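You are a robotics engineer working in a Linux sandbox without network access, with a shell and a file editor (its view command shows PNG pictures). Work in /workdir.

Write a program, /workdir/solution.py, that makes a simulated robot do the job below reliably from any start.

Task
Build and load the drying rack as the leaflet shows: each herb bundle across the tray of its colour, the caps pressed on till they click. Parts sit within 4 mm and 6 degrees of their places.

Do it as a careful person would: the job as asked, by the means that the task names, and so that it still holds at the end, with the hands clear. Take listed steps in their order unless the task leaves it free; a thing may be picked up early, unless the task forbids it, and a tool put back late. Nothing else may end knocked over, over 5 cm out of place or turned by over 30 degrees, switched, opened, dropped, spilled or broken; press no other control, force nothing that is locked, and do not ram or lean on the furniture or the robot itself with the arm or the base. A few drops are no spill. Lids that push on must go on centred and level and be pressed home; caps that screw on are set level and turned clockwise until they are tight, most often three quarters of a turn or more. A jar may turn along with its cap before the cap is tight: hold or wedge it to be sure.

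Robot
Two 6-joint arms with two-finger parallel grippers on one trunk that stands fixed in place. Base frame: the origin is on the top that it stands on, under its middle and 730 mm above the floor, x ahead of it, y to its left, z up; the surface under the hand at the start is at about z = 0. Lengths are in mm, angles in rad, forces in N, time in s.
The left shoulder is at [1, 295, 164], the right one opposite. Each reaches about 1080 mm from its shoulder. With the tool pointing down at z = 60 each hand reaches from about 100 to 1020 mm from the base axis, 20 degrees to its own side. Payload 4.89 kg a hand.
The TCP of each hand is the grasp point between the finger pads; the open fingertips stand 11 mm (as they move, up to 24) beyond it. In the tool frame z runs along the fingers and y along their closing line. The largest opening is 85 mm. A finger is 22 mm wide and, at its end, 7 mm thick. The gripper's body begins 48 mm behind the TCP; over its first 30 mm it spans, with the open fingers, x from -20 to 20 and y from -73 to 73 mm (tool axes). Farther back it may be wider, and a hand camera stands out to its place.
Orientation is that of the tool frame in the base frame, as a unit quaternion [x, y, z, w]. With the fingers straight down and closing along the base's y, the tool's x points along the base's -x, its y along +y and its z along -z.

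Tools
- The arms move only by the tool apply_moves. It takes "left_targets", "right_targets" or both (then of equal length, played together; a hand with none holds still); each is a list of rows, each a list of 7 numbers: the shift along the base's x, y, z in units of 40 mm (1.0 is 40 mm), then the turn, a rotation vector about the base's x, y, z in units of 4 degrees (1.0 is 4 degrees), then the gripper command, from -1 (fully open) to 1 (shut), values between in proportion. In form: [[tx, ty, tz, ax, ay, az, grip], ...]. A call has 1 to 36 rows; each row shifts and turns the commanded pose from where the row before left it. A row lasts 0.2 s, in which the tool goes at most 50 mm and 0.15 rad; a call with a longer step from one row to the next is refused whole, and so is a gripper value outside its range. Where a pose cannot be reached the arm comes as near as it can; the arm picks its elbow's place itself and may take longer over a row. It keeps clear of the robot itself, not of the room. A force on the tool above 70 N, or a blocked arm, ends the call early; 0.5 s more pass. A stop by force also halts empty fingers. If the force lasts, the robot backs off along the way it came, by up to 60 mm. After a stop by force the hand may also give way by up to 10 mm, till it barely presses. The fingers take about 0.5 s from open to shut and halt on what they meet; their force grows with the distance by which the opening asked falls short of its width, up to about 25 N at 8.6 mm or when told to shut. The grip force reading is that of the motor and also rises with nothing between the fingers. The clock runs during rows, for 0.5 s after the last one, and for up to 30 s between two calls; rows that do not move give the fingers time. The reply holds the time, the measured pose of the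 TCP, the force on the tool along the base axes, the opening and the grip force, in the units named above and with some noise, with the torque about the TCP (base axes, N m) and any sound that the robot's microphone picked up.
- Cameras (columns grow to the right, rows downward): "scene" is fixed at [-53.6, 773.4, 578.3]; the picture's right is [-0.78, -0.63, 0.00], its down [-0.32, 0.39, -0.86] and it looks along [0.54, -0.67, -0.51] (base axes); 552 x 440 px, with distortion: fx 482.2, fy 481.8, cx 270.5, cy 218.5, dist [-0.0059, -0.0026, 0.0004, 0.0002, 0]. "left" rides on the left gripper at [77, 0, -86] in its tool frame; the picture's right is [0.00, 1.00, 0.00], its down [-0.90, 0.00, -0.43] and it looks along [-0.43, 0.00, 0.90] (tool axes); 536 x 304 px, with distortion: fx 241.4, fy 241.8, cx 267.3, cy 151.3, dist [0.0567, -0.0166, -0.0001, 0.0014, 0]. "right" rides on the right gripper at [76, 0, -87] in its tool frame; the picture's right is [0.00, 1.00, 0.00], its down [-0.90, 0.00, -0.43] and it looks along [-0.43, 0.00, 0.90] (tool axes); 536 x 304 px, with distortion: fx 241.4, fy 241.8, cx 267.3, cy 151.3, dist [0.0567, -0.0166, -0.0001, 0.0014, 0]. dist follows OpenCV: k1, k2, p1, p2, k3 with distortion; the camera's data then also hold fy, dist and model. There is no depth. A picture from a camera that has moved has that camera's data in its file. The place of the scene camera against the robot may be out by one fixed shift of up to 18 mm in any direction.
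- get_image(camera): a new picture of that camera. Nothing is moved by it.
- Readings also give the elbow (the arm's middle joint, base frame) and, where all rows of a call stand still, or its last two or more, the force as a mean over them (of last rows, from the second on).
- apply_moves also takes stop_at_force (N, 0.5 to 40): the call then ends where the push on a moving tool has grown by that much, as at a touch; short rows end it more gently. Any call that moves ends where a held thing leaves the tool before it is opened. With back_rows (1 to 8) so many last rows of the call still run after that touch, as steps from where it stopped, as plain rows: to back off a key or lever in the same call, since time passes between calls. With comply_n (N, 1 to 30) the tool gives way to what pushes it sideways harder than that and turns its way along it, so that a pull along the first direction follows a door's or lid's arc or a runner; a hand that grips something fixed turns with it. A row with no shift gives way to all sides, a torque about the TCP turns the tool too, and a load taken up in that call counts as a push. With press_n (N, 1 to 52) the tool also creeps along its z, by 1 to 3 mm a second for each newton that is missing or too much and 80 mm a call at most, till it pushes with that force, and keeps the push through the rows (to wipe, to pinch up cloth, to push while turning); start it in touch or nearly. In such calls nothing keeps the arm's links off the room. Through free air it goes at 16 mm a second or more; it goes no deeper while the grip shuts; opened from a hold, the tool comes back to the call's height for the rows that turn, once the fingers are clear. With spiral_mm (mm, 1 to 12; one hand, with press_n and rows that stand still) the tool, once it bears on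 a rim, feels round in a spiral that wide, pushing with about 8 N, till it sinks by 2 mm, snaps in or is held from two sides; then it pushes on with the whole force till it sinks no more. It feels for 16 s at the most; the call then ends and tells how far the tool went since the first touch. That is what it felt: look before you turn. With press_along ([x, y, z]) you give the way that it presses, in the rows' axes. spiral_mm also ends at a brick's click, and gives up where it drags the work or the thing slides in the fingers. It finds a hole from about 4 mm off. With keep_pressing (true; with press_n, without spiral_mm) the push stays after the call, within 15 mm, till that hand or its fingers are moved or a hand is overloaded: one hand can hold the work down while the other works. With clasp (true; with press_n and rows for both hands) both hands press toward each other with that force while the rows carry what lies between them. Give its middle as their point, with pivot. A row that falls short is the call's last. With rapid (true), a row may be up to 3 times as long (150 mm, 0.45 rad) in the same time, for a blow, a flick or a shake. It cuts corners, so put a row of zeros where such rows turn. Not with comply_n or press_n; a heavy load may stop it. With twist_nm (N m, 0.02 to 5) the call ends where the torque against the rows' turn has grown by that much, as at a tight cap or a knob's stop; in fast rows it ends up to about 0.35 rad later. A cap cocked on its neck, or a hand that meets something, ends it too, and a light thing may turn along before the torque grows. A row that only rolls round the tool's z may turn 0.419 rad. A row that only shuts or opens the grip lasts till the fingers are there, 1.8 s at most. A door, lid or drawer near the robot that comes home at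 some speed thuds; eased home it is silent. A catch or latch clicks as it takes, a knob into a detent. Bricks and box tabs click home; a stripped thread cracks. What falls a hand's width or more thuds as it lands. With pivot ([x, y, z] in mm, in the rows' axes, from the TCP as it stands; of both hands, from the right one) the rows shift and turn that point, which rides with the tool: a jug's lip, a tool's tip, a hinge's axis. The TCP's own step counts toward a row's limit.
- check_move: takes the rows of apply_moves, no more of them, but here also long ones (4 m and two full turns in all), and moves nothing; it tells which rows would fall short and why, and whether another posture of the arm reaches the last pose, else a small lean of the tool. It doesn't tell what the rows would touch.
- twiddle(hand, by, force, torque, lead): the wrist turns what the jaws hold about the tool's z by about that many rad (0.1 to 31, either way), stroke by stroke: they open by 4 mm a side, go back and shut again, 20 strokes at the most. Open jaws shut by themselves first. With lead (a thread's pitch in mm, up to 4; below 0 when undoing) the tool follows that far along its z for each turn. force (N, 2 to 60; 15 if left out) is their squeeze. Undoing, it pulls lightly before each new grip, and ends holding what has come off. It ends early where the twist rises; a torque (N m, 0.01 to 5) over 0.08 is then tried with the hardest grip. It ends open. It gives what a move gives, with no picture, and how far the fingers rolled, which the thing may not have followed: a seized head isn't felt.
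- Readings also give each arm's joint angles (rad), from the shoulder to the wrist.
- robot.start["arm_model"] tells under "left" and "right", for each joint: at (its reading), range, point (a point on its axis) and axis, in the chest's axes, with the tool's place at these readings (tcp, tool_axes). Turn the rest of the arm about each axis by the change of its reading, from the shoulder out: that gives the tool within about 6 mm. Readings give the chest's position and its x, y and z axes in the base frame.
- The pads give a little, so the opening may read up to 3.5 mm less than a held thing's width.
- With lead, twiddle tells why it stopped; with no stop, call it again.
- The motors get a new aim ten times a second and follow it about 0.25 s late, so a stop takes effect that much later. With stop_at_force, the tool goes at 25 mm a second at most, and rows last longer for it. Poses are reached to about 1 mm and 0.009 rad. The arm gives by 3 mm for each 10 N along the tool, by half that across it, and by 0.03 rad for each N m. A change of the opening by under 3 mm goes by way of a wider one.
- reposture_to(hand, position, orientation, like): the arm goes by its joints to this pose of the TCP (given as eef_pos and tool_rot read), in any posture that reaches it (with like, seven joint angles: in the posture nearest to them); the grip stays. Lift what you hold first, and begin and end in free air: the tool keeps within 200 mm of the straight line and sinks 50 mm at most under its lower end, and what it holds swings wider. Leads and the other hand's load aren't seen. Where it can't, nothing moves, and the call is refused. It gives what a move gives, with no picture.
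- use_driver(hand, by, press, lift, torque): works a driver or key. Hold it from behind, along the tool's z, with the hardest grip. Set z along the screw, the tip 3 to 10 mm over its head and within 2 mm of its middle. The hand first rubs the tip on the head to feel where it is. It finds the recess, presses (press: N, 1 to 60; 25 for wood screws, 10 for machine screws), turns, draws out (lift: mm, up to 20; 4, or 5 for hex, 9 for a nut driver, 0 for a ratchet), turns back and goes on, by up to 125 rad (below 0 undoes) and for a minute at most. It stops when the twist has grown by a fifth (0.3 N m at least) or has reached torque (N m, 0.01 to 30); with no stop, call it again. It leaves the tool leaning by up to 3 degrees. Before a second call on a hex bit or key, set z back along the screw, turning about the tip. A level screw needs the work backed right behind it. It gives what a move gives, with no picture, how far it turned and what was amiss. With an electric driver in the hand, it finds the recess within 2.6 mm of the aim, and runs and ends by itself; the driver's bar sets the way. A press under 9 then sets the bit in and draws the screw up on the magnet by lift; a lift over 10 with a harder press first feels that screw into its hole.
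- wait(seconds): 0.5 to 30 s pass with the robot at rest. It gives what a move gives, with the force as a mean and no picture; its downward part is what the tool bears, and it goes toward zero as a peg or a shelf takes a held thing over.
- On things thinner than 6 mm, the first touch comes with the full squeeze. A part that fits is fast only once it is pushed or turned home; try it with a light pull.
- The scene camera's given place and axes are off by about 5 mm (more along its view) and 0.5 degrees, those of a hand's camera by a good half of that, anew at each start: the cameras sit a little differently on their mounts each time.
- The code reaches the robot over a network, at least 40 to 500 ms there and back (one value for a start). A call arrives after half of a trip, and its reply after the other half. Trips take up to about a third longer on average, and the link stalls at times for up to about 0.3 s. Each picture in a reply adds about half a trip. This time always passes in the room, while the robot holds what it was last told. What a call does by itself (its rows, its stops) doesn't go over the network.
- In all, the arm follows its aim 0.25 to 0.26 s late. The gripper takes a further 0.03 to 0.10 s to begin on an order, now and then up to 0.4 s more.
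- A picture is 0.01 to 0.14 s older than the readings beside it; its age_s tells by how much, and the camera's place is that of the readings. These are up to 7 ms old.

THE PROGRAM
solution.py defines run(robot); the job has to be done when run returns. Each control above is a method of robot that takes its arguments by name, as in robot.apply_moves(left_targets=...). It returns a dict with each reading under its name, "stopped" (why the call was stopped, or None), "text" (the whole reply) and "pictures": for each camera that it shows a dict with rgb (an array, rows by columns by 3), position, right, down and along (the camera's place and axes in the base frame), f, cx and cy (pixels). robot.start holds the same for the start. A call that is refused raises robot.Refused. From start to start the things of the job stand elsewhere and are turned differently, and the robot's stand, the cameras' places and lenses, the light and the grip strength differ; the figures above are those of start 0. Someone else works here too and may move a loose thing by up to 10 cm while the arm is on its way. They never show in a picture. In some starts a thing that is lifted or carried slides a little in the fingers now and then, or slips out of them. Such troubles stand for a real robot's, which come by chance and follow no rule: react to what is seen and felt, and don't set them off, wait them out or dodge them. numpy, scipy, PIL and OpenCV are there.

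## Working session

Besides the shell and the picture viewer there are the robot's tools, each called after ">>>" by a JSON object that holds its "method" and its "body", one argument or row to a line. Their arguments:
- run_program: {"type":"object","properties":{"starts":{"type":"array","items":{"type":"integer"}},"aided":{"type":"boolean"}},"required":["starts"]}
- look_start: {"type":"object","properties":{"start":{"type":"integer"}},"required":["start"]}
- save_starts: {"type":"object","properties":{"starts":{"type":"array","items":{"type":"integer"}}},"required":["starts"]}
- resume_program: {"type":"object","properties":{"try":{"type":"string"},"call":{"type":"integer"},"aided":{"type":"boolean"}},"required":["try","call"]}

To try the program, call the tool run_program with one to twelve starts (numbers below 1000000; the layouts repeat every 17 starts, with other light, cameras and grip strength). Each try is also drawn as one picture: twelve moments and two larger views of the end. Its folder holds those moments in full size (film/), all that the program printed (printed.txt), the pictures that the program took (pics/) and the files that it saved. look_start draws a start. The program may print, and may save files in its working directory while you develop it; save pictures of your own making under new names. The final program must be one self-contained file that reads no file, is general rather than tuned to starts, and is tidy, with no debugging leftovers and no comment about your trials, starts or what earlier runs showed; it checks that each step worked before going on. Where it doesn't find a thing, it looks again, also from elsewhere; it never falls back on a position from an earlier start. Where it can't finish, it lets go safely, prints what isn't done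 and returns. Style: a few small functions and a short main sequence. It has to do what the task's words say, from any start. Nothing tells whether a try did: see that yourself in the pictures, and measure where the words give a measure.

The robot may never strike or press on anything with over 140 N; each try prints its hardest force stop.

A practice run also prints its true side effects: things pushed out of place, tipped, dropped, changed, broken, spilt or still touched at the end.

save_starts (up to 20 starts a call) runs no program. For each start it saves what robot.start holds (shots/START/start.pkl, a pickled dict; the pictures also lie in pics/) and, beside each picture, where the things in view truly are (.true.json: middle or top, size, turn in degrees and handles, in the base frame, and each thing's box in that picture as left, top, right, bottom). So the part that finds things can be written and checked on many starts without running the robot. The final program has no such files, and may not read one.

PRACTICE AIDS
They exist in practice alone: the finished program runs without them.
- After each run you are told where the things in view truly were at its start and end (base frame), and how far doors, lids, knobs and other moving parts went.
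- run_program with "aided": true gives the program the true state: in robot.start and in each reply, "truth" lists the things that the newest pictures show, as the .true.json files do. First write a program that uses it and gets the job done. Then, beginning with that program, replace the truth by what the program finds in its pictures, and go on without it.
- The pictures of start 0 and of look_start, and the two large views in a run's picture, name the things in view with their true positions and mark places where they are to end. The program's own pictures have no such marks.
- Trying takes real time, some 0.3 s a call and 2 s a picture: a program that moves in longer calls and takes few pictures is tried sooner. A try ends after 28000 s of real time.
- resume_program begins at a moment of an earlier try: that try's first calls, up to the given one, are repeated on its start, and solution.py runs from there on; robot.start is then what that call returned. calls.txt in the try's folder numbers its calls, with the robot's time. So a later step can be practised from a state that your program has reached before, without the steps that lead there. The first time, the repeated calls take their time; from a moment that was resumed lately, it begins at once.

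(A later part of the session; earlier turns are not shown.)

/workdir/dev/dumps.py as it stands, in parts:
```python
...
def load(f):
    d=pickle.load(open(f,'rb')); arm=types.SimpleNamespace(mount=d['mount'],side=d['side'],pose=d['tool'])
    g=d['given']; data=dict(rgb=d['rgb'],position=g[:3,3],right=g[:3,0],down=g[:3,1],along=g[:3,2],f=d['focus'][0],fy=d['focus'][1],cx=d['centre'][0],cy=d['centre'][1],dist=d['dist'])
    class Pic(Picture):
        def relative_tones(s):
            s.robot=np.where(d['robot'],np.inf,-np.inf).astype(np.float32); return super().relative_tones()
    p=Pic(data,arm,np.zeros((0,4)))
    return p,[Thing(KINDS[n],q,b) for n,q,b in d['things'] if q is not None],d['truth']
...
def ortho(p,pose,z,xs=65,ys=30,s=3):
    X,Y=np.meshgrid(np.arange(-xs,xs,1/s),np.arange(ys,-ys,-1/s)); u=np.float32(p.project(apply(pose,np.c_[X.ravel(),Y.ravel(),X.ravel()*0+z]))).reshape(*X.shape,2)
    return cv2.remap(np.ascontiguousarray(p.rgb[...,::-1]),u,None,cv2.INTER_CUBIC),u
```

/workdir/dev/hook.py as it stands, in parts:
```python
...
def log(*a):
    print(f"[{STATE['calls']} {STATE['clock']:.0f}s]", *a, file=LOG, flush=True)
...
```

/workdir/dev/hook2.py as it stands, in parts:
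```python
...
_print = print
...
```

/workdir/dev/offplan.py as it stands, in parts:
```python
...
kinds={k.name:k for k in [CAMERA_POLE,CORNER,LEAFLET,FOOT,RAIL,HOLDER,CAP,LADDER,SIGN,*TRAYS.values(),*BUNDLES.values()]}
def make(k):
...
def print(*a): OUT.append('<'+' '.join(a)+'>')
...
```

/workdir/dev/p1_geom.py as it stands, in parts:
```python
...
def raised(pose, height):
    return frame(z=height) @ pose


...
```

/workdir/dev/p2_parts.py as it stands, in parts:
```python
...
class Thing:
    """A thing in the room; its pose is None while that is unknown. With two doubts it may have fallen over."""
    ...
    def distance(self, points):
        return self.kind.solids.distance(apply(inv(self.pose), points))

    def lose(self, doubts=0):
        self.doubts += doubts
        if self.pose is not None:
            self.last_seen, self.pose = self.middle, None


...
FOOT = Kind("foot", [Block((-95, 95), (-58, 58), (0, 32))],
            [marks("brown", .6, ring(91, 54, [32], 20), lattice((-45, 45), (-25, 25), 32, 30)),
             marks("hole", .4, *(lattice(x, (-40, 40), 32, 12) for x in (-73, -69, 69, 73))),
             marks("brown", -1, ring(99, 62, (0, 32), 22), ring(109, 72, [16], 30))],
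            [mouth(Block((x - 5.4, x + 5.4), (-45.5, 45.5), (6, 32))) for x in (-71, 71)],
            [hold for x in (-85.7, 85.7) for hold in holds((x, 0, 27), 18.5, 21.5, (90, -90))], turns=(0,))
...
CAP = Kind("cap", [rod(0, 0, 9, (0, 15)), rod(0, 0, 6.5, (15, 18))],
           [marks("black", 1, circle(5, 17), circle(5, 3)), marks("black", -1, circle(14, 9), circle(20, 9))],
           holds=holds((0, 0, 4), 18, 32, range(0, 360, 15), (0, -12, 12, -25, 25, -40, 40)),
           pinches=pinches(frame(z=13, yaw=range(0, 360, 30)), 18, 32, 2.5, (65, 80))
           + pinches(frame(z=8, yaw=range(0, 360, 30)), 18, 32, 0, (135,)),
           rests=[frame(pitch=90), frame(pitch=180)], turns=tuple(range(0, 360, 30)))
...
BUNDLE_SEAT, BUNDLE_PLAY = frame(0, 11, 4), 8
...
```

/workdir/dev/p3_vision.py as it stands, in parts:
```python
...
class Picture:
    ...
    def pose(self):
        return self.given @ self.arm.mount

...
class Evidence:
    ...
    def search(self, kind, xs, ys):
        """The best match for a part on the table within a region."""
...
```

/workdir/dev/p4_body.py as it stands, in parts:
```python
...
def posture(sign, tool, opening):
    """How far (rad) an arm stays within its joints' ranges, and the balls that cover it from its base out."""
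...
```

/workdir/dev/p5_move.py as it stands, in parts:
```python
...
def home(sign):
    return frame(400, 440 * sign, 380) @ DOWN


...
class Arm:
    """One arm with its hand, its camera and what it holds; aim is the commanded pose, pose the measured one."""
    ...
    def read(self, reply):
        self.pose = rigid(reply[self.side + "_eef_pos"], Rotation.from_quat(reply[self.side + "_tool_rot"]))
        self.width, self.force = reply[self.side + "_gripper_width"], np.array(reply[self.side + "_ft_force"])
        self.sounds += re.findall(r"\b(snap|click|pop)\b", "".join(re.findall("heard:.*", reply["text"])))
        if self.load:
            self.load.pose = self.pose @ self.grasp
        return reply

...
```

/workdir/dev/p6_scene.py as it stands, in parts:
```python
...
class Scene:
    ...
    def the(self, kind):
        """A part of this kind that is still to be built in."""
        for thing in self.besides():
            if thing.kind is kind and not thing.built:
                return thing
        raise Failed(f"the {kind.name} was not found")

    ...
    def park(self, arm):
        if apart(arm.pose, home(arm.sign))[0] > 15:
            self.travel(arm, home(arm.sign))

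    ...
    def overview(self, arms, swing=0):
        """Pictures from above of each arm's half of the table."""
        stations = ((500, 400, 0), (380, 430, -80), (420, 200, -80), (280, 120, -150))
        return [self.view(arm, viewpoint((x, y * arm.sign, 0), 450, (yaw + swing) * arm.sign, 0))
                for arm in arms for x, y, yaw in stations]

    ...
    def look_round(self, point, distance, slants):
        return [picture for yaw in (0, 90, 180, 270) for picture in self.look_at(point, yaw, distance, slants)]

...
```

```bash
cd /workdir/runs; cat ../dev/dumps.py; python3 - <<'E'
import cv2,numpy as np
a=[cv2.imread(f) for f in ['018_start16/d093_find.jpg','018_start16/d094_find.jpg']]
cv2.imwrite('/tmp/v.jpg',np.hstack(a))
E
ls 018_start12/pics | tail -5; ls 018_start12/film
```

```text
import pickle,glob,sys,time,types
sys.path.insert(0,'/workdir/dev')
exec(open('/workdir/dev/off.py').read())
np.set_printoptions(precision=1,suppress=True,linewidth=200)
KINDS={k.name:k for k in [CAMERA_POLE,CORNER,LEAFLET,FOOT,RAIL,HOLDER,CAP,LADDER,SIGN,*TRAYS.values(),*BUNDLES.values()]}
def load(f):
    d=pickle.load(open(f,'rb')); arm=types.SimpleNamespace(mount=d['mount'],side=d['side'],pose=d['tool'])
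    g=d['given']; data=dict(rgb=d['rgb'],position=g[:3,3],right=g[:3,0],down=g[:3,1],along=g[:3,2],f=d['focus'][0],fy=d['focus'][1],cx=d['centre'][0],cy=d['centre'][1],dist=d['dist'])
    class Pic(Picture):
        def relative_tones(s):
            s.robot=np.where(d['robot'],np.inf,-np.inf).astype(np.float32); return super().relative_tones()
    p=Pic(data,arm,np.zeros((0,4)))
    return p,[Thing(KINDS[n],q,b) for n,q,b in d['things'] if q is not None],d['truth']
def true_pose(kind,T,near=None):
    n=NAME.get(kind.name,kind.name.replace(' tray',' drying tray')); c=[u for u in T if u['name']==n]
    if not c: return None
    u=c[0] if near is None else min(c,key=lambda u:norm(near[:3,3]-u['centre']))
    return frame(*u['centre'],u['yaw'])@frame(0,0,-kind.extent[2].mean())
def ortho(p,pose,z,xs=65,ys=30,s=3):
    X,Y=np.meshgrid(np.arange(-xs,xs,1/s),np.arange(ys,-ys,-1/s)); u=np.float32(p.project(apply(pose,np.c_[X.ravel(),Y.ravel(),X.ravel()*0+z]))).reshape(*X.shape,2)
    return cv2.remap(np.ascontiguousarray(p.rgb[...,::-1]),u,None,cv2.INTER_CUBIC),u
477_left.png
480_left.json
480_left.png
485_right.json
485_right.png
00_0s.png
01_31s.png
02_77s.png
03_103s.png
04_145s.png
05_185s.png
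06_244s.png
07_304s.png
08_386s.png
09_478s.png
10_630s.png
11_783s.png
```

View /tmp/v.jpg

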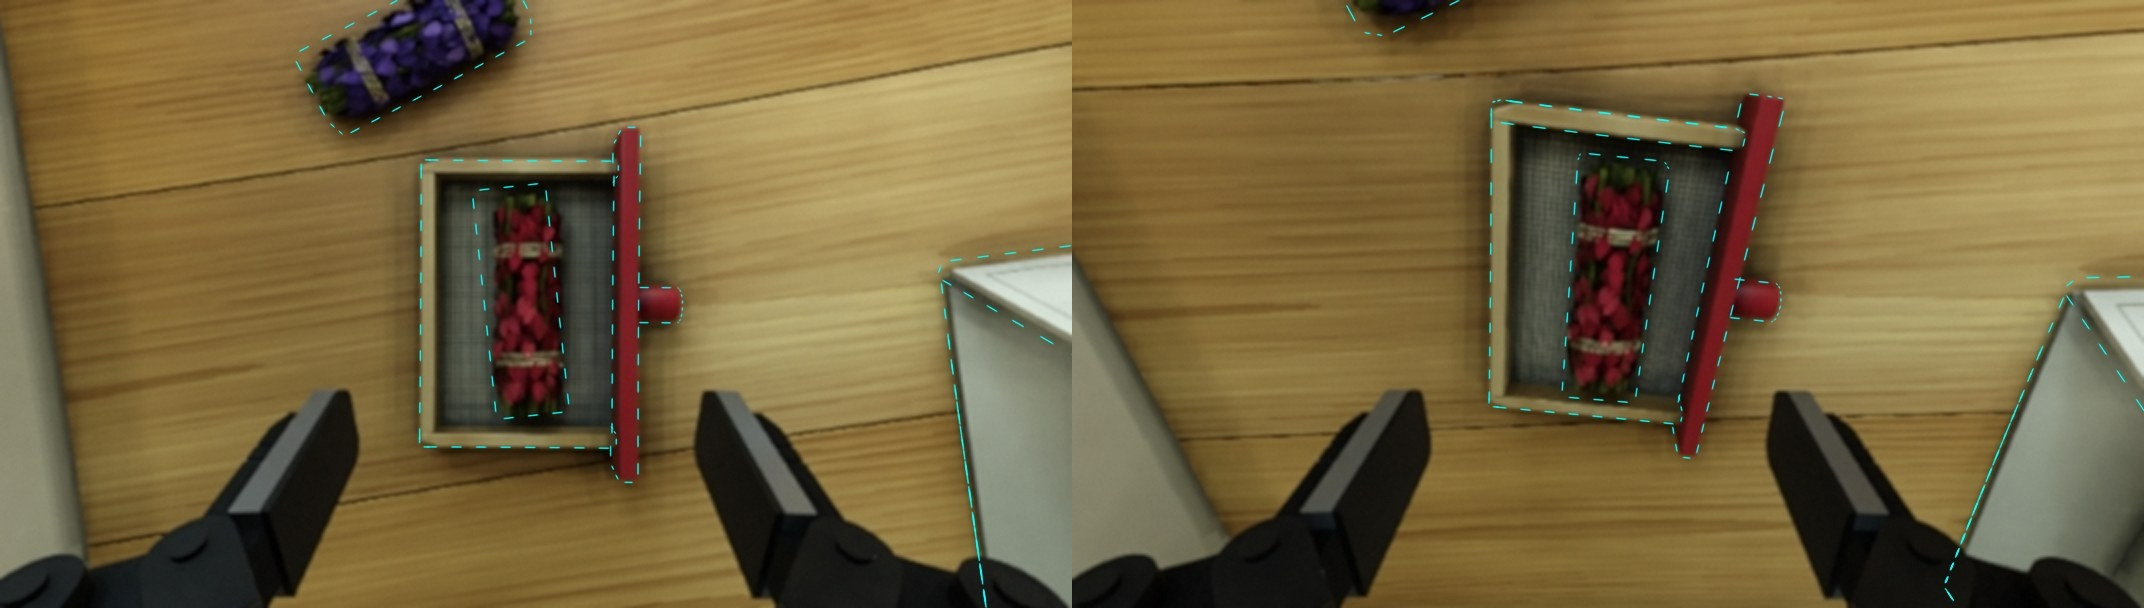

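View /workdir/runs/018_start12/film.png

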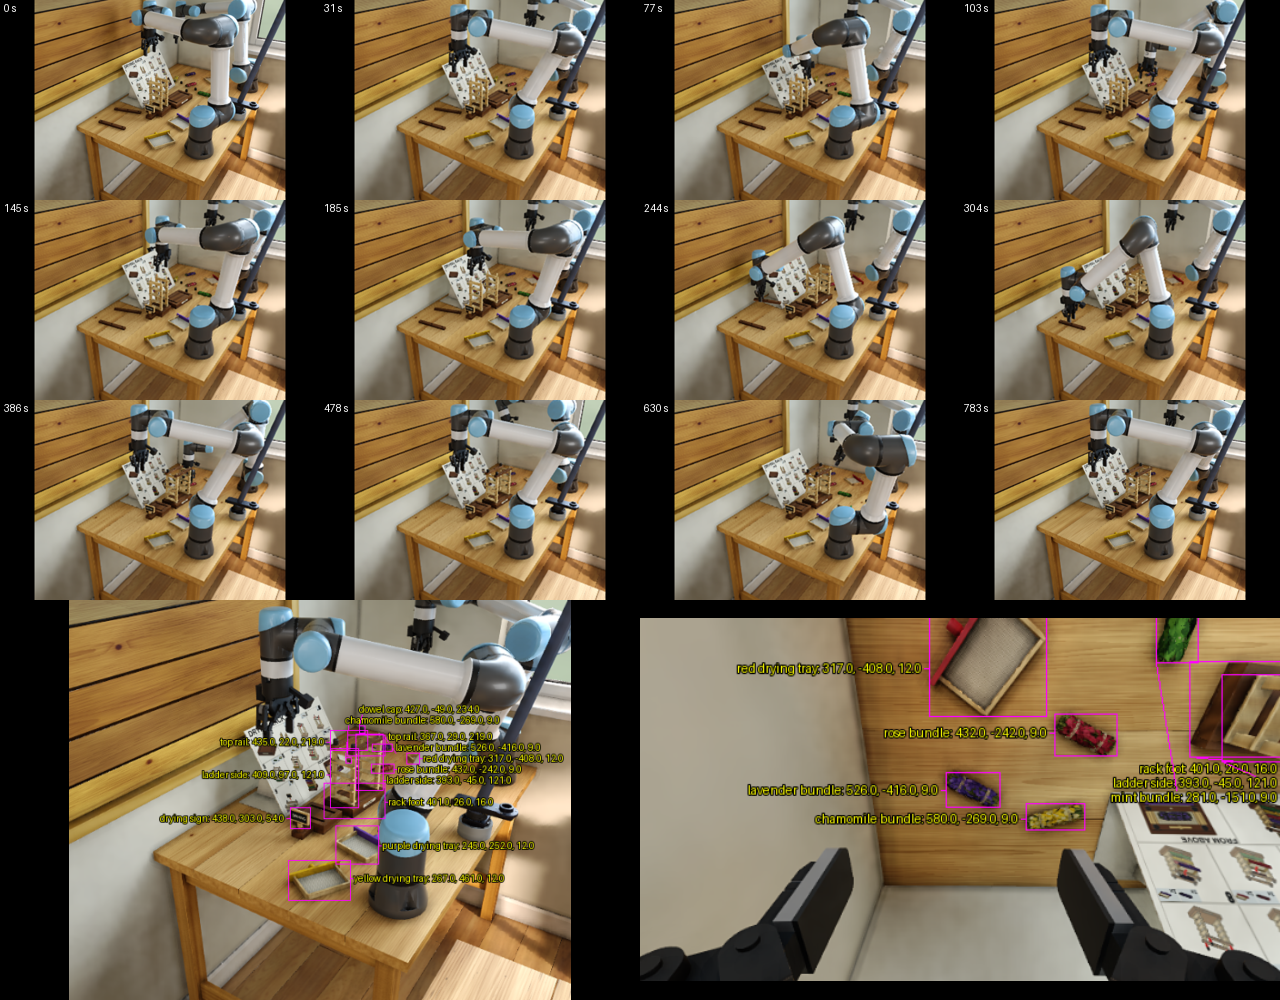

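```bash
cd /workdir/runs; sed -n 280,296p 018_start12/calls.txt; ls 018_start12/pics | grep png | tr '\n' ' '; cat ../dev/offplan.py | head -60
```

```text
280 509.2 s apply_moves
281 509.5 s get_image
282 509.9 s check_move
283 513.5 s apply_moves
284 513.7 s get_image
285 516.7 s check_move
286 520.8 s apply_moves
287 521.0 s get_image
288 521.4 s check_move
289 523.8 s apply_moves
290 524.0 s get_image
291 524.7 s check_move
292 531.4 s apply_moves
293 531.6 s check_move
294 534.1 s apply_moves
295 534.3 s check_move
296 537.0 s apply_moves
000_left.png 000_right.png 000_scene.png 008_right.png 012_right.png 015_right.png 019_right.png 025_left.png 029_left.png 032_left.png 036_left.png 042_left.png 047_left.png 051_left.png 055_left.png 062_right.png 065_right.png 070_right.png 074_right.png 081_left.png 098_left.png 112_left.png 129_left.png 140_left.png 161_left.png 177_left.png 188_left.png 205_left.png 216_right.png 230_right.png 242_right.png 258_right.png 267_right.png 281_right.png 292_right.png 297_right.png 301_right.png 304_right.png 307_right.png 313_left.png 317_left.png 320_left.png 323_left.png 326_left.png 329_left.png 337_right.png 340_right.png 343_right.png 346_right.png 351_left.png 355_left.png 358_left.png 361_left.png 364_left.png 367_left.png 375_right.png 378_right.png 381_right.png 384_right.png 389_left.png 392_left.png 395_left.png 399_left.png 402_left.png 405_left.png 412_right.png 415_right.png 418_right.png 422_right.png 427_left.png 430_left.png 433_left.png 436_left.png 439_left.png 442_left.png 450_right.png 453_right.png 456_right.png 459_right.png 464_left.png 467_left.png 470_left.png 474_left.png 477_left.png 480_left.png 485_right.png import sys,os; os.chdir('/tmp'); sys.path.insert(0,'/workdir/dev')
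exec(open('/workdir/solution.py').read().split('# ======== development hook')[0])
import pickle,time
from lay import truth
np.set_printoptions(precision=0,suppress=True)
kinds={k.name:k for k in [CAMERA_POLE,CORNER,LEAFLET,FOOT,RAIL,HOLDER,CAP,LADDER,SIGN,*TRAYS.values(),*BUNDLES.values()]}
def make(k):
    class R: start=pickle.load(open(f'/workdir/shots/{k}/start.pkl','rb'))
    sc=Scene(R); th=[Thing(kinds[n],p) for n,p in pickle.load(open(f'/tmp/det{k}.pkl','rb'))]
    caps=[t for t in th if t.kind is CAP]; th=[t for t in th if t.kind is not CAP]
    caps=caps[:4]
    sc.things=th+caps; sc.corner=sc.the(CORNER); sc.leaflet=sc.the(LEAFLET); sc.foot=sc.the(FOOT)
    if abs((heading(sc.foot.pose)-truth(k)[0]['yaw']+180)%360-180)>90: sc.foot.pose=sc.foot.pose@frame(yaw=180)
    for a in sc.arms: a.pose=a.aim=home(a.sign); a.width=85
    return sc
OUT=[]
def follow(self,poses,**o):
    self.pose=self.aim=poses[-1]; self.width=self.hold.width if self.load or self.opening==0 else self.opening; self.sounds=['snap']
    if self.load: self.load.pose=self.pose@self.grasp
    ROWS[0]+=len(poses)*.2+.7
    return {'stopped':'stop_at_force' in o and self.load is not None and self.load.kind in DEPTHS}
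Arm.follow=follow; WID=[0]; ROWS=[0]
Scene.picture=lambda s,a:None; Scene.find=lambda s,t,p:True; Scene.measure_rack=lambda s,p:1; Scene.survey_again=lambda s:None
measure_load=lambda *a:1; press_home=lambda *a:1; fit=lambda *a:1; Arm.read0=Arm.read
_grasp=grasp
def grasp(sc,t,plan):
    WID[0]=plan.hold.width; OUT.append(t.kind.name[:3]+plan.arm.side[0].upper()+f'{min(Space(plan.arm,plan.hold.opening,sc.besides(t)).room_along(w@plan.hold.pose) for w in (from_above(t.pose),plan.way)):.0f}'+('' if t.kind is not FOOT else f'{(plan.way[-1]-t.pose)[:2,3]}>{heading(plan.way[-1]):.0f}')); _grasp(sc,t,plan)
_shift=shift
def shift(*a): _shift(*a); OUT[-1]+='*'
_travel=Scene.travel
def travel(s,arm,goal,*a):
    t0=time.time(); r0=ROWS[0]; _travel(s,arm,goal,*a)
    if ROWS[0]-r0>30 or time.time()-t0>4: OUT.append(f'(route {ROWS[0]-r0:.0f} {time.time()-t0:.0f}s)')
Scene.travel=travel
Scene.survey=lambda s:None
_S=Scene; _print=print
def print(*a): OUT.append('<'+' '.join(a)+'>')
_close=close_on
def close_on(arm,t,h):
    if h in PUSHING_HOLDS: OUT.append('p'+arm.side[0].upper()+str(PUSHING_HOLDS.index(h)))
    _close(arm,t,h)
for k in map(int,sys.argv[1:]) if __name__=='__main__' else []:
    Scene=_S; sc=make(k%17); OUT.clear(); t0=time.time(); ROWS[0]=0; RANDOM=np.random.default_rng(k)
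    if k>=17:
        for t in RANDOM.choice(sc.on_table(),3,False):
            sp=[p for p in islice(free_spots(sc,t,t.middle),60) if apart(p,t.pose)[0]<100]
            if sp: t.pose=sp[-1]
    class Rb:
        Refused=KeyboardInterrupt
        def check_move(s,**k): return {'text':''}
    sc.robot=Rb(); Scene=lambda r:sc; Scene.survey=lambda s:None
    try: run(sc.robot)
    except Exception:
        import traceback; OUT.append(traceback.format_exc()[-200:].replace('\n','|'))
    _print(k,f'{time.time()-t0:.0f}s/{ROWS[0]:.0f}s',' '.join(OUT).replace('<The rack is built and loaded.>','OK'),flush=True)
```

```bash
cd /workdir/dev; cat > replan.py <<'E'
"""load a saved state offline with a fake robot"""
import sys,base64,zlib
sys.argv=sys.argv[:1]; __name__='x'
exec(open('/workdir/dev/offplan.py').read())
def state(f):
    sc=make(0); d=pickle.loads(zlib.decompress(base64.b64decode(eval(open(f).read()))))
    sc.things=[Thing(kinds[n],*r) for n,*r in d['things']]; sc.corner,sc.leaflet=sc.things[1:3]; sc.foot=next(t for t in sc.things if t.kind is FOOT)
    for a,m,o,aim in zip(sc.arms,d['mounts'],d['openings'],d['aims']): a.mount,a.opening,a.aim,a.pose,a.width=m,o,aim,aim,o
    class Rb:
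        Refused=KeyboardInterrupt
        def check_move(s,**k): return {'text':''}
    sc.robot=Rb(); return sc
def vals(pose): return np.r_[pose[:3,3],Rotation.from_matrix(pose[:3,:3]).as_euler('ZYX',degrees=True)].round(0)
E
cat > /tmp/t.py <<'E'
exec(open('/workdir/dev/replan.py').read())
sc=state('/workdir/runs/018_start12/state_251_mount_cap.txt'); cap=sc.the(CAP); cap.lose(1)
for a in sc.arms: a.pose=a.aim=home(a.sign)
f0=Arm.follow
def follow(self,poses,**o):
    _print(self.side,len(poses),vals(self.aim),'->',vals(poses[-1]))
    for i,p in enumerate(poses):
        b=posture(self.sign,p,85)[1]; d=sc.things[0].distance(b[:,:3])-b[:,3]; d2=sc.corner.distance(b[:,:3])-b[:,3]
        if d.min()<45 or d2.min()<45: _print('   ',i,vals(p),'pole',d.argmin(),d.min().round(),b[d.argmin()],'corner',d2.argmin(),d2.min().round(),b[d2.argmin()])
    return f0(self,poses,**o)
Arm.follow=follow
_print(sc.corner.pose[:3,3]); sc.look_round(cap.last_seen,330,(25,10))
E
python3 /tmp/t.py 2>&1 | head -60; python3 - <<'E'
import json
for n in ('326_left','329_left','323_left'):
    d=json.load(open(f'/workdir/runs/018_start12/pics/{n}.json')); print({k:d[k] for k in d if k in('position','along','down')})
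E
```

```text
[ 748. -600.    0.]
left 1 [400. 440. 380. 180.   0. 180.] -> [400. 440. 380. 180.   0. 180.]
left 34 [400. 440. 380. 180.   0. 180.] -> [ 176. -112.  221.   30.   -0.  180.]
left 8 [ 176. -112.  221.   30.   -0.  180.] -> [152. -89. 221.  60.  -0. 180.]
    3 [161. -98. 221.  48.  -0. 180.] pole 30 45.0 [113.  -1. 464.  50.] corner 46 390.0 [ 201. -135.  269.   20.]
    4 [157. -94. 221.  54.  -0. 180.] pole 30 41.0 [109.   4. 464.  50.] corner 65 395.0 [ 132. -128.  316.   24.]
    5 [152. -89. 221.  60.  -0. 180.] pole 30 37.0 [105.   9. 464.  50.] corner 65 397.0 [ 131. -126.  316.   24.]
    6 [152. -89. 221.  60.  -0. 180.] pole 30 37.0 [105.   9. 464.  50.] corner 65 397.0 [ 131. -126.  316.   24.]
    7 [152. -89. 221.  60.  -0. 180.] pole 30 37.0 [105.   9. 464.  50.] corner 65 397.0 [ 131. -126.  316.   24.]
{'position': [240.2, -75.7, 307.2], 'down': [-0.7857, -0.4489, 0.4256], 'along': [-0.3676, -0.2145, -0.9049]}
{'position': [190.6, -23.4, 307.2], 'down': [-0.4636, -0.7758, 0.4281], 'along': [-0.2108, -0.3726, -0.9037]}
{'position': [280.1, 121.3, 450.3], 'down': [-0.8682, -0.4962, 0.0023], 'along': [0.0003, -0.0053, -1.0]}
```

```bash
cd /workdir/dev; cat > /tmp/t.py <<'E'
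exec(open('/workdir/dev/replan.py').read())
sc=state('/workdir/runs/018_start12/state_251_mount_cap.txt'); cap=sc.the(CAP); cap.lose(1)
for a in sc.arms: a.pose=a.aim=home(a.sign)
f0=Arm.follow
def follow(self,poses,**o):
    _print(self.side,len(poses),vals(self.aim),'->',vals(poses[-1]))
    for i,p in enumerate(poses):
        b=posture(self.sign,p,85)[1]; d=sc.things[0].distance(b[:,:3])-b[:,3]; d2=sc.corner.distance(b[:,:3])-b[:,3]
        if d.min()<45 or d2.min()<65: _print('   ',i,vals(p),'pole',d.argmin(),d.min().round(),b[d.argmin()],'corner',d2.argmin(),d2.min().round(),b[d2.argmin()])
    return f0(self,poses,**o)
Arm.follow=follow
for sw in (40,0): sc.overview(sc.arms[:1],sw); sc.park(sc.arms[0])
E
python3 /tmp/t.py 2>&1 | head -70 | cut -c1-150; python3 -c "
import cv2,numpy as np
a=cv2.imread('/workdir/runs/018_start12/film/00_0s.png'); print(a.shape); b=cv2.imread('/workdir/runs/018_start12/film/10_630s.png'); cv2.imwrite('/tmp/v.jpg',cv2.resize(np.hstack([a,b]),None,fx=1.8,fy=1.8))"
```

```text
right 1 [ 400. -440.  380.  180.    0.  180.] -> [ 400. -440.  380.  180.    0.  180.]
    0 [ 400. -440.  380.  180.    0.  180.] pole 16 138.0 [ -33. -219.  552.   64.] corner 27 34.0 [ 252. -512.  622.   50.]
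right 15 [ 400. -440.  380.  180.    0.  180.] -> [ 525. -421.  339.  140.  -26.  180.]
    0 [ 400. -440.  380.  180.    0.  180.] pole 16 138.0 [ -33. -219.  552.   64.] corner 27 34.0 [ 252. -512.  622.   50.]
    1 [ 413. -439.  380.  176.   -3.  180.] pole 16 151.0 [ -17. -233.  562.   64.] corner 27 30.0 [ 278. -516.  626.   50.]
    2 [ 425. -437.  380.  172.   -5.  180.] pole 16 162.0 [   0. -244.  570.   64.] corner 27 26.0 [ 303. -520.  630.   50.]
    3 [ 438. -436.  380.  168.   -8. -180.] pole 16 172.0 [  20. -254.  577.   64.] corner 27 21.0 [ 328. -525.  633.   50.]
    4 [ 450. -434.  380.  164.  -10. -180.] pole 16 183.0 [  40. -264.  582.   64.] corner 27 16.0 [ 352. -531.  636.   50.]
    5 [ 463. -432.  380.  160.  -13. -180.] pole 16 194.0 [  61. -272.  586.   64.] corner 27 10.0 [ 375. -537.  638.   50.]
    6 [ 475. -430.  380.  156.  -15.  180.] pole 5 196.0 [ 109. -291.  164.   66.] corner 27 3.0 [ 397. -544.  640.   50.]
    7 [ 488. -428.  380.  152.  -18.  180.] pole 5 196.0 [ 109. -291.  164.   66.] corner 27 -4.0 [ 418. -551.  641.   50.]
    8 [ 500. -426.  380.  148.  -20.  180.] pole 5 196.0 [ 109. -291.  164.   66.] corner 27 -12.0 [ 438. -559.  641.   50.]
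    9 [ 512. -423.  380.  144.  -23.  180.] pole 5 196.0 [ 109. -291.  164.   66.] corner 27 -20.0 [ 456. -567.  641.   50.]
    10 [ 525. -421.  380.  140.  -26.  180.] pole 5 196.0 [ 110. -291.  164.   66.] corner 27 -29.0 [ 473. -576.  640.   50.]
    11 [ 525. -421.  360.  140.  -26.  180.] pole 5 196.0 [ 110. -291.  164.   66.] corner 27 -29.0 [ 473. -576.  619.   50.]
    12 [ 525. -421.  349.  140.  -26.  180.] pole 5 196.0 [ 110. -291.  164.   66.] corner 27 -29.0 [ 473. -576.  609.   50.]
    13 [ 525. -421.  339.  140.  -26.  180.] pole 5 196.0 [ 110. -291.  164.   66.] corner 27 -29.0 [ 473. -576.  599.   50.]
    14 [ 525. -421.  339.  140.  -26.  180.] pole 5 196.0 [ 110. -291.  164.   66.] corner 27 -29.0 [ 473. -576.  599.   50.]
right 15 [ 525. -421.  339.  140.  -26.  180.] -> [ 405. -409.  339. -140.  -26. -180.]
    0 [ 525. -421.  339.  140.  -26.  180.] pole 5 196.0 [ 110. -291.  164.   66.] corner 27 -29.0 [ 473. -576.  599.   50.]
    1 [ 515. -420.  339.  147.  -25.  180.] pole 5 195.0 [ 108. -291.  164.   66.] corner 27 -20.0 [ 472. -567.  600.   50.]
    2 [ 505. -418.  339.  153.  -26.  180.] pole 5 194.0 [ 105. -290.  164.   66.] corner 27 -11.0 [ 470. -558.  600.   50.]
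    3 [ 495. -417.  339.  160.  -25.  180.] pole 5 193.0 [ 103. -289.  164.   66.] corner 27 -1.0 [ 467. -548.  601.   50.]
    4 [ 485. -416.  339.  167.  -25.  180.] pole 5 192.0 [ 100. -288.  164.   66.] corner 27 9.0 [ 462. -538.  601.   50.]
    5 [ 475. -415.  339.  173.  -25.  180.] pole 5 191.0 [  97. -287.  164.   66.] corner 27 20.0 [ 456. -528.  600.   50.]
    6 [ 465. -414.  339. -180.  -25. -180.] pole 5 190.0 [  95. -286.  164.   66.] corner 27 30.0 [ 449. -517.  600.   50.]
    7 [ 455. -413.  339. -173.  -25.  180.] pole 5 189.0 [  92. -286.  164.   66.] corner 27 41.0 [ 440. -506.  599.   50.]
    8 [ 445. -412.  339. -167.  -25. -180.] pole 5 187.0 [  89. -285.  164.   66.] corner 27 51.0 [ 429. -496.  597.   50.]
    9 [ 435. -411.  339. -160.  -25. -180.] pole 5 186.0 [  86. -285.  164.   66.] corner 2 53.0 [  60. -420.  164.   76.]
    10 [ 425. -411.  339. -153.  -25. -180.] pole 5 185.0 [  84. -284.  164.   66.] corner 2 53.0 [  60. -420.  164.   76.]
    11 [ 415. -410.  339. -147.  -25. -180.] pole 5 185.0 [  81. -284.  164.   66.] corner 2 53.0 [  60. -420.  164.   76.]
    12 [ 405. -409.  339. -140.  -25. -180.] pole 5 184.0 [  78. -283.  164.   66.] corner 2 53.0 [  60. -420.  164.   76.]
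    13 [ 405. -409.  339. -140.  -25. -180.] pole 5 184.0 [  78. -283.  164.   66.] corner 2 53.0 [  60. -420.  164.   76.]
    14 [ 405. -409.  339. -140.  -26. -180.] pole 5 184.0 [  78. -283.  164.   66.] corner 2 53.0 [  60. -420.  164.   76.]
right 12 [ 405. -409.  339. -140.  -26. -180.] -> [ 445. -179.  339. -140.  -26. -180.]
    0 [ 405. -409.  339. -140.  -26. -180.] pole 5 184.0 [  78. -283.  164.   66.] corner 2 53.0 [  60. -420.  164.   76.]
    1 [ 416. -388.  339. -140.  -26. -180.] pole 5 182.0 [  71. -282.  164.   66.] corner 2 53.0 [  60. -420.  164.   76.]
    2 [ 425. -365.  339. -140.  -26. -180.] pole 5 181.0 [  64. -282.  164.   66.] corner 2 53.0 [  60. -420.  164.   76.]
    3 [ 433. -341.  339. -140.  -26. -180.] pole 5 180.0 [  57. -282.  164.   66.] corner 2 53.0 [  60. -420.  164.   76.]
    4 [ 440. -317.  339. -140.  -26. -180.] pole 5 181.0 [  49. -282.  164.   66.] corner 2 53.0 [  60. -420.  164.   76.]
    5 [ 444. -291.  339. -140.  -26. -180.] pole 5 181.0 [  42. -283.  164.   66.] corner 2 53.0 [  60. -420.  164.   76.]
    6 [ 447. -264.  339. -140.  -26. -180.] pole 5 182.0 [  35. -284.  164.   66.] corner 2 53.0 [  60. -420.  164.   76.]
    7 [ 449. -236.  339. -140.  -26. -180.] pole 5 184.0 [  28. -286.  164.   66.] corner 2 53.0 [  60. -420.  164.   76.]
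    8 [ 448. -208.  339. -140.  -26.  180.] pole 5 186.0 [  21. -288.  164.   66.] corner 2 53.0 [  60. -420.  164.   76.]
    9 [ 445. -179.  339. -140.  -26.  180.] pole 5 188.0 [  14. -290.  164.   66.] corner 2 53.0 [  60. -420.  164.   76.]
    10 [ 445. -179.  339. -140.  -26. -180.] pole 5 188.0 [  14. -290.  164.   66.] corner 2 53.0 [  60. -420.  164.   76.]
    11 [ 445. -179.  339. -140.  -26. -180.] pole 5 188.0 [  14. -290.  164.   66.] corner 2 53.0 [  60. -420.  164.   76.]
right 14 [ 445. -179.  339. -140.  -26. -180.] -> [ 269.  -89.  339.  -70.  -25. -180.]
    0 [ 445. -179.  339. -140.  -26. -180.] pole 5 188.0 [  14. -290.  164.   66.] corner 2 53.0 [  60. -420.  164.   76.]
    1 [ 430. -167.  339. -134.  -25. -180.] pole 5 190.0 [   7. -293.  164.   66.] corner 2 53.0 [  60. -420.  164.   76.]
    2 [ 415. -155.  339. -127.  -25. -180.] pole 5 193.0 [   1. -295.  164.   66.] corner 2 53.0 [  60. -420.  164.   76.]
    3 [ 399. -145.  339. -121.  -25. -180.] pole 5 196.0 [  -6. -299.  164.   66.] corner 2 53.0 [  60. -420.  164.   76.]
    4 [ 384. -135.  339. -115.  -25. -180.] pole 5 200.0 [ -12. -302.  164.   66.] corner 2 53.0 [  60. -420.  164.   76.]
    5 [ 368. -126.  339. -108.  -26. -180.] pole 5 203.0 [ -18. -306.  164.   66.] corner 2 53.0 [  60. -420.  164.   76.]
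    6 [ 351. -118.  339. -102.  -25. -180.] pole 5 207.0 [ -23. -310.  164.   66.] corner 2 53.0 [  60. -420.  164.   76.]
    7 [ 335. -111.  339.  -95.  -26. -180.] pole 30 203.0 [265. -74. 593.  50.] corner 2 53.0 [  60. -420.  164.   76.]
    8 [ 319. -104.  339.  -89.  -25.  180.] pole 30 178.0 [240. -71. 591.  50.] corner 2 53.0 [  60. -420.  164.   76.]
    9 [302. -98. 339. -83. -25. 180.] pole 30 154.0 [215. -70. 589.  50.] corner 2 53.0 [  60. -420.  164.   76.]
    10 [285. -94. 339. -76. -25. 180.] pole 30 130.0 [190. -72. 587.  50.] corner 2 53.0 [  60. -420.  164.   76.]
    11 [ 269.  -89.  339.  -70.  -25. -180.] pole 30 109.0 [166. -75. 584.  50.] corner 2 53.0 [  60. -420.  164.   76.]
    12 [269. -89. 339. -70. -26. 180.] pole 30 109.0 [166. -75. 584.  50.] corner 2 53.0 [  60. -420.  164.   76.]
    13 [ 269.  -89.  339.  -70.  -25. -180.] pole 30 109.0 [166. -75. 584.  50.] corner 2 53.0 [  60. -420.  164.   76.]
right 24 [ 269.  -89.  339.  -70.  -25. -180.] -> [ 400. -440.  380.  180.    0.  180.]
    0 [269. -89. 360. -70. -26. 180.] pole 30 109.0 [166. -75. 604.  50.] corner 2 53.0 [  60. -420.  164.   76.]
    1 [269. -89. 380. -70. -26. 180.] pole 30 109.0 [166. -75. 625.  50.] corner 2 53.0 [  60. -420.  164.   76.]
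    2 [ 285. -103.  380.  -76.  -24.  180.] pole 30 132.0 [187. -85. 627.  50.] corner 2 53.0 [  60. -420.  164.   76.]
    3 [ 300. -118.  380.  -81.  -23.  180.] pole 30 155.0 [207. -98. 628.  50.] corner 2 53.0 [  60. -420.  164.   76.]
    4 [ 314. -133.  380.  -87.  -22.  180.] pole 30 177.0 [ 225. -111.  630.   50.] corner 2 53.0 [  60. -420.  164.   76.]
    5 [ 327. -148.  380.  -92.  -20. -180.] pole 30 199.0 [ 242. -126.  631.   50.] corner 2 53.0 [  60. -420.  164.   76.]
    6 [ 339. -165.  380.  -97.  -19. -180.] pole 5 200.0 [ -12. -302.  164.   66.] corner 2 53.0 [  60. -420.  164.   76.]
(400, 640, 3)
```

View /tmp/v.jpg

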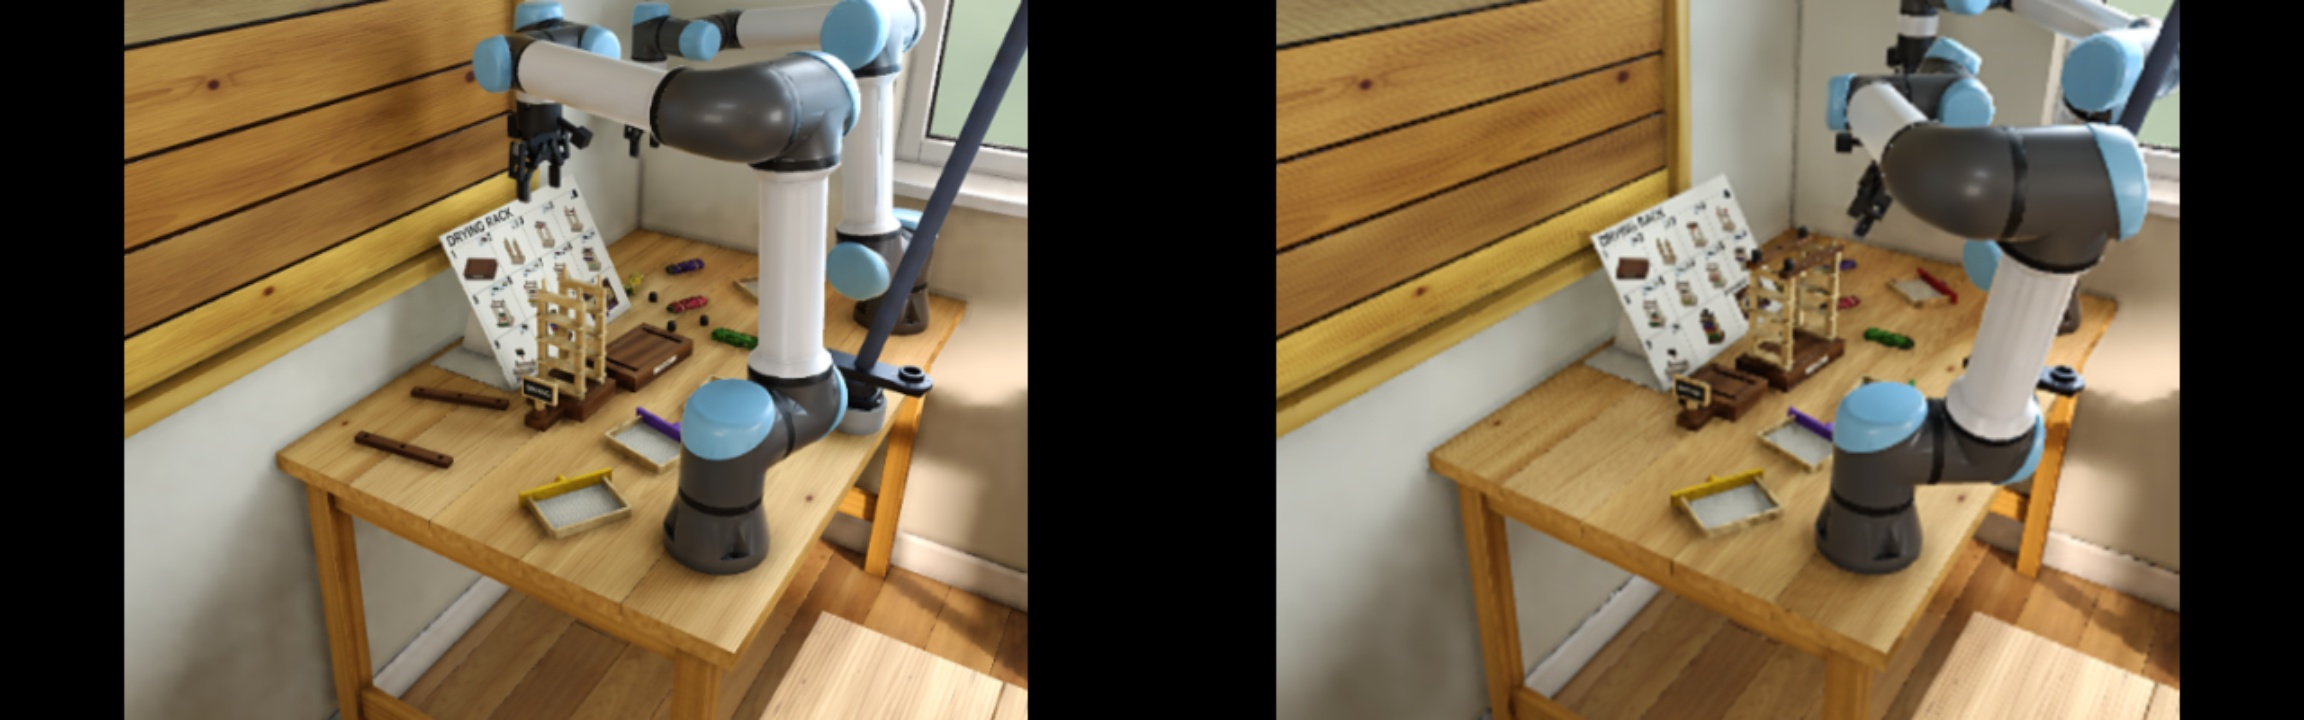

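```bash
cd /workdir/runs; echo caps; grep -h "find cap 1 " 01[4-8]_*/log.txt | sed 's/.*find cap 1 //' | awk '{print $1,$2,$3,$4}' | tr -d '[],' | sort -k2 -n | awk 'NR<=22' | tr '\n' ';'; echo; grep -h "find cap 1 OK" 01[4-8]_*/log.txt | sed 's/.*find cap 1 //' | awk '{print $4}' | sort -n | head -12 | tr '\n' ' '; echo; echo trays with bundle in hand;  grep -h -A3 "grasp .* bundle" 018_*/log.txt | grep "find .* tray" | sed 's/.*find //; s/\] [0-9.]* \[.*err/] err/' | cut -c1-80 | head -50; cat > /tmp/t.py <<'E'
exec(open('/workdir/dev/dumps.py').read())
import re
p,th,T=load('/workdir/runs/018_start6/d030_find.pkl')
for h in (0,10,20,30):
    b=posture(1,raised(p.tool,h),32)[1]; d=cdist(b[28:,:3],b[:16,:3])-b[28:,3:]-b[:16,3]; print(h,d.min(),np.unravel_index(d.argmin(),d.shape))
ims=[]
for run in sorted(glob.glob('/workdir/runs/018_*')):
    L=open(run+'/log.txt').read().split('\n')
    for a,b in zip(L,L[1:]):
        if 'find' in a and 'tray' in a and 'find' in b and 'bundle' in b and a[:5]==b[:5] and b.endswith('_find'):
            p,th,T=load(run+'/'+b.split()[-1]+'.pkl'); name=re.search(r'find (\w+ bundle)',b)[1]; t=[x for x in th if x.kind.name==name][0]
            tr=min([x for x in th if 'tray' in x.kind.name],key=lambda x:norm(x.middle-t.middle))
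            im,u=ortho(p,tr.pose@BUNDLE_SEAT,14,65,32,2); sh=cv2.remap(p.shares[...,t.kind.tint].sum(2),u,None,1); 
            pal=np.float32([(90,160,200),(40,70,90),(200,200,200),(255,255,255),(20,40,100),(0,0,40),(60,60,60),(0,200,0),(0,255,255),(0,0,255),(255,0,150)])
            ims.append(np.vstack([im,cv2.remap(np.uint8(np.clip(p.shares@pal,0,255)),u,None,1)]))
ims=ims[:24]; ims+=[0*ims[0]]*(24-len(ims))
cv2.imwrite('/tmp/v.jpg',np.vstack([np.hstack(ims[i:i+8]) for i in range(0,24,8)]))
E
python3 /tmp/t.py
```

```text
caps
NO -0.09 0.83 0.13;NO -0.02 0.71 0.05;NO -0.02 0.75 0.09;NO 0.13 0.33 0.6;OK 0.27 0.71 0.63;NO 0.31 0.79 0.86;OK 0.36 0.42 0.59;OK 0.46 0.62 0.87;OK 0.51 0.75 0.58;OK 0.53 0.79 0.76;OK 0.54 0.75 0.8;OK 0.54 0.79 0.75;OK 0.55 0.71 0.59;OK 0.56 0.75 0.71;OK 0.58 0.79 0.78;OK 0.61 0.75 0.78;OK 0.61 0.79 0.73;OK 0.63 0.71 0.72;OK 0.65 0.62 0.65;OK 0.66 0.62 0.64;OK 0.66 0.75 0.73;OK 0.66 0.79 0.71;
0.49 0.5 0.52 0.53 0.54 0.55 0.56 0.58 0.58 0.59 0.59 0.59 
trays with bundle in hand
green tray 1 OK [0.6, 0.79] err [1. 0. 0.] yaw 0.6 tilt 0/0 d022_find
yellow tray 1 OK [0.52, 0.74] err [-0.3 -0.7  0. ] yaw -0.4 tilt 0/0 d034_find
red tray 1 OK [0.59, 0.79] err [1. 0. 0.] yaw -0.5 tilt 0/0 d043_find
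purple tray 1 OK [0.61, 0.74] err [1.3 0.4 0. ] yaw -0.1 tilt 0/0 d051_find
green tray 1 OK [0.67, 0.71] err [-0.9 -0.3  0. ] yaw -0.5 tilt 0/0 d022_find
yellow tray 1 OK [0.74, 0.81] err [-2.7  2.9  0. ] yaw 0.8 tilt 0/0 d031_find
red tray 1 OK [0.6, 0.7] err [-0.7  1.3  0. ] yaw 0.4 tilt 0/0 d040_find
purple tray 1 OK [0.6, 0.79] err [-0.4  0.9 -0. ] yaw -0.1 tilt 0/0 d051_find
green tray 1 OK [0.56, 0.74] err [ 1.3  0.5 -0. ] yaw 0.4 tilt 0/0 d049_find
yellow tray 1 OK [0.81, 0.86] err [-0.5 -0.3  0. ] yaw -0.6 tilt 0/0 d058_find
yellow tray 1 OK [0.5, 0.79] err [0.4 0.  0. ] yaw -0.5 tilt 0/0 d072_find
red tray 1 OK [0.57, 0.75] err [ 1.1 -0.4  0. ] yaw -0.2 tilt 0/0 d081_find
red tray 1 OK [0.57, 0.75] err [ 1.  -0.3  0. ] yaw -0.0 tilt 0/0 d085_find
red tray 1 OK [0.57, 0.79] err [ 1.4 -1.   0. ] yaw -0.1 tilt 0/0 d091_find
red tray 1 OK [0.58, 0.79] err [ 1.8 -0.9  0. ] yaw 0.0 tilt 0/0 d103_find
red tray 1 OK [0.72, 0.64] err [ 1.  -0.6  0. ] yaw 0.8 tilt 0/0 d107_find
green tray 1 OK [0.63, 0.7] err [-0.5  0.6  0. ] yaw 0.7 tilt 0/0 d021_find
yellow tray 1 NO [0.43, 0.42] err [ 1.6 -0.8 -0. ] yaw -0.5 tilt 0/0 d030_find
yellow tray 1 NO [0.22, 0.42] err [ 1.4 -0.9 -0. ] yaw -0.5 tilt 0/0 d033_find
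yellow tray 1 NO [0.46, 0.41] err [ 1.7 -0.8  0. ] yaw -0.5 tilt 0/0 d044_find
yellow tray 1 NO [0.27, 0.41] err [ 1.4 -0.9  0. ] yaw -0.5 tilt 0/0 d047_find
yellow tray 1 NO [0.24, 0.42] err [ 1.3 -0.7  0. ] yaw -0.5 tilt 0/0 d058_find
yellow tray 1 NO [0.44, 0.41] err [ 1.6 -1.  -0. ] yaw -0.4 tilt 0/0 d065_find
0 49.48950093972212 (np.int64(35), np.int64(5))
10 47.33675245586245 (np.int64(13), np.int64(5))
20 42.74311109646794 (np.int64(13), np.int64(5))
30 38.853909636880005 (np.int64(13), np.int64(5))
```

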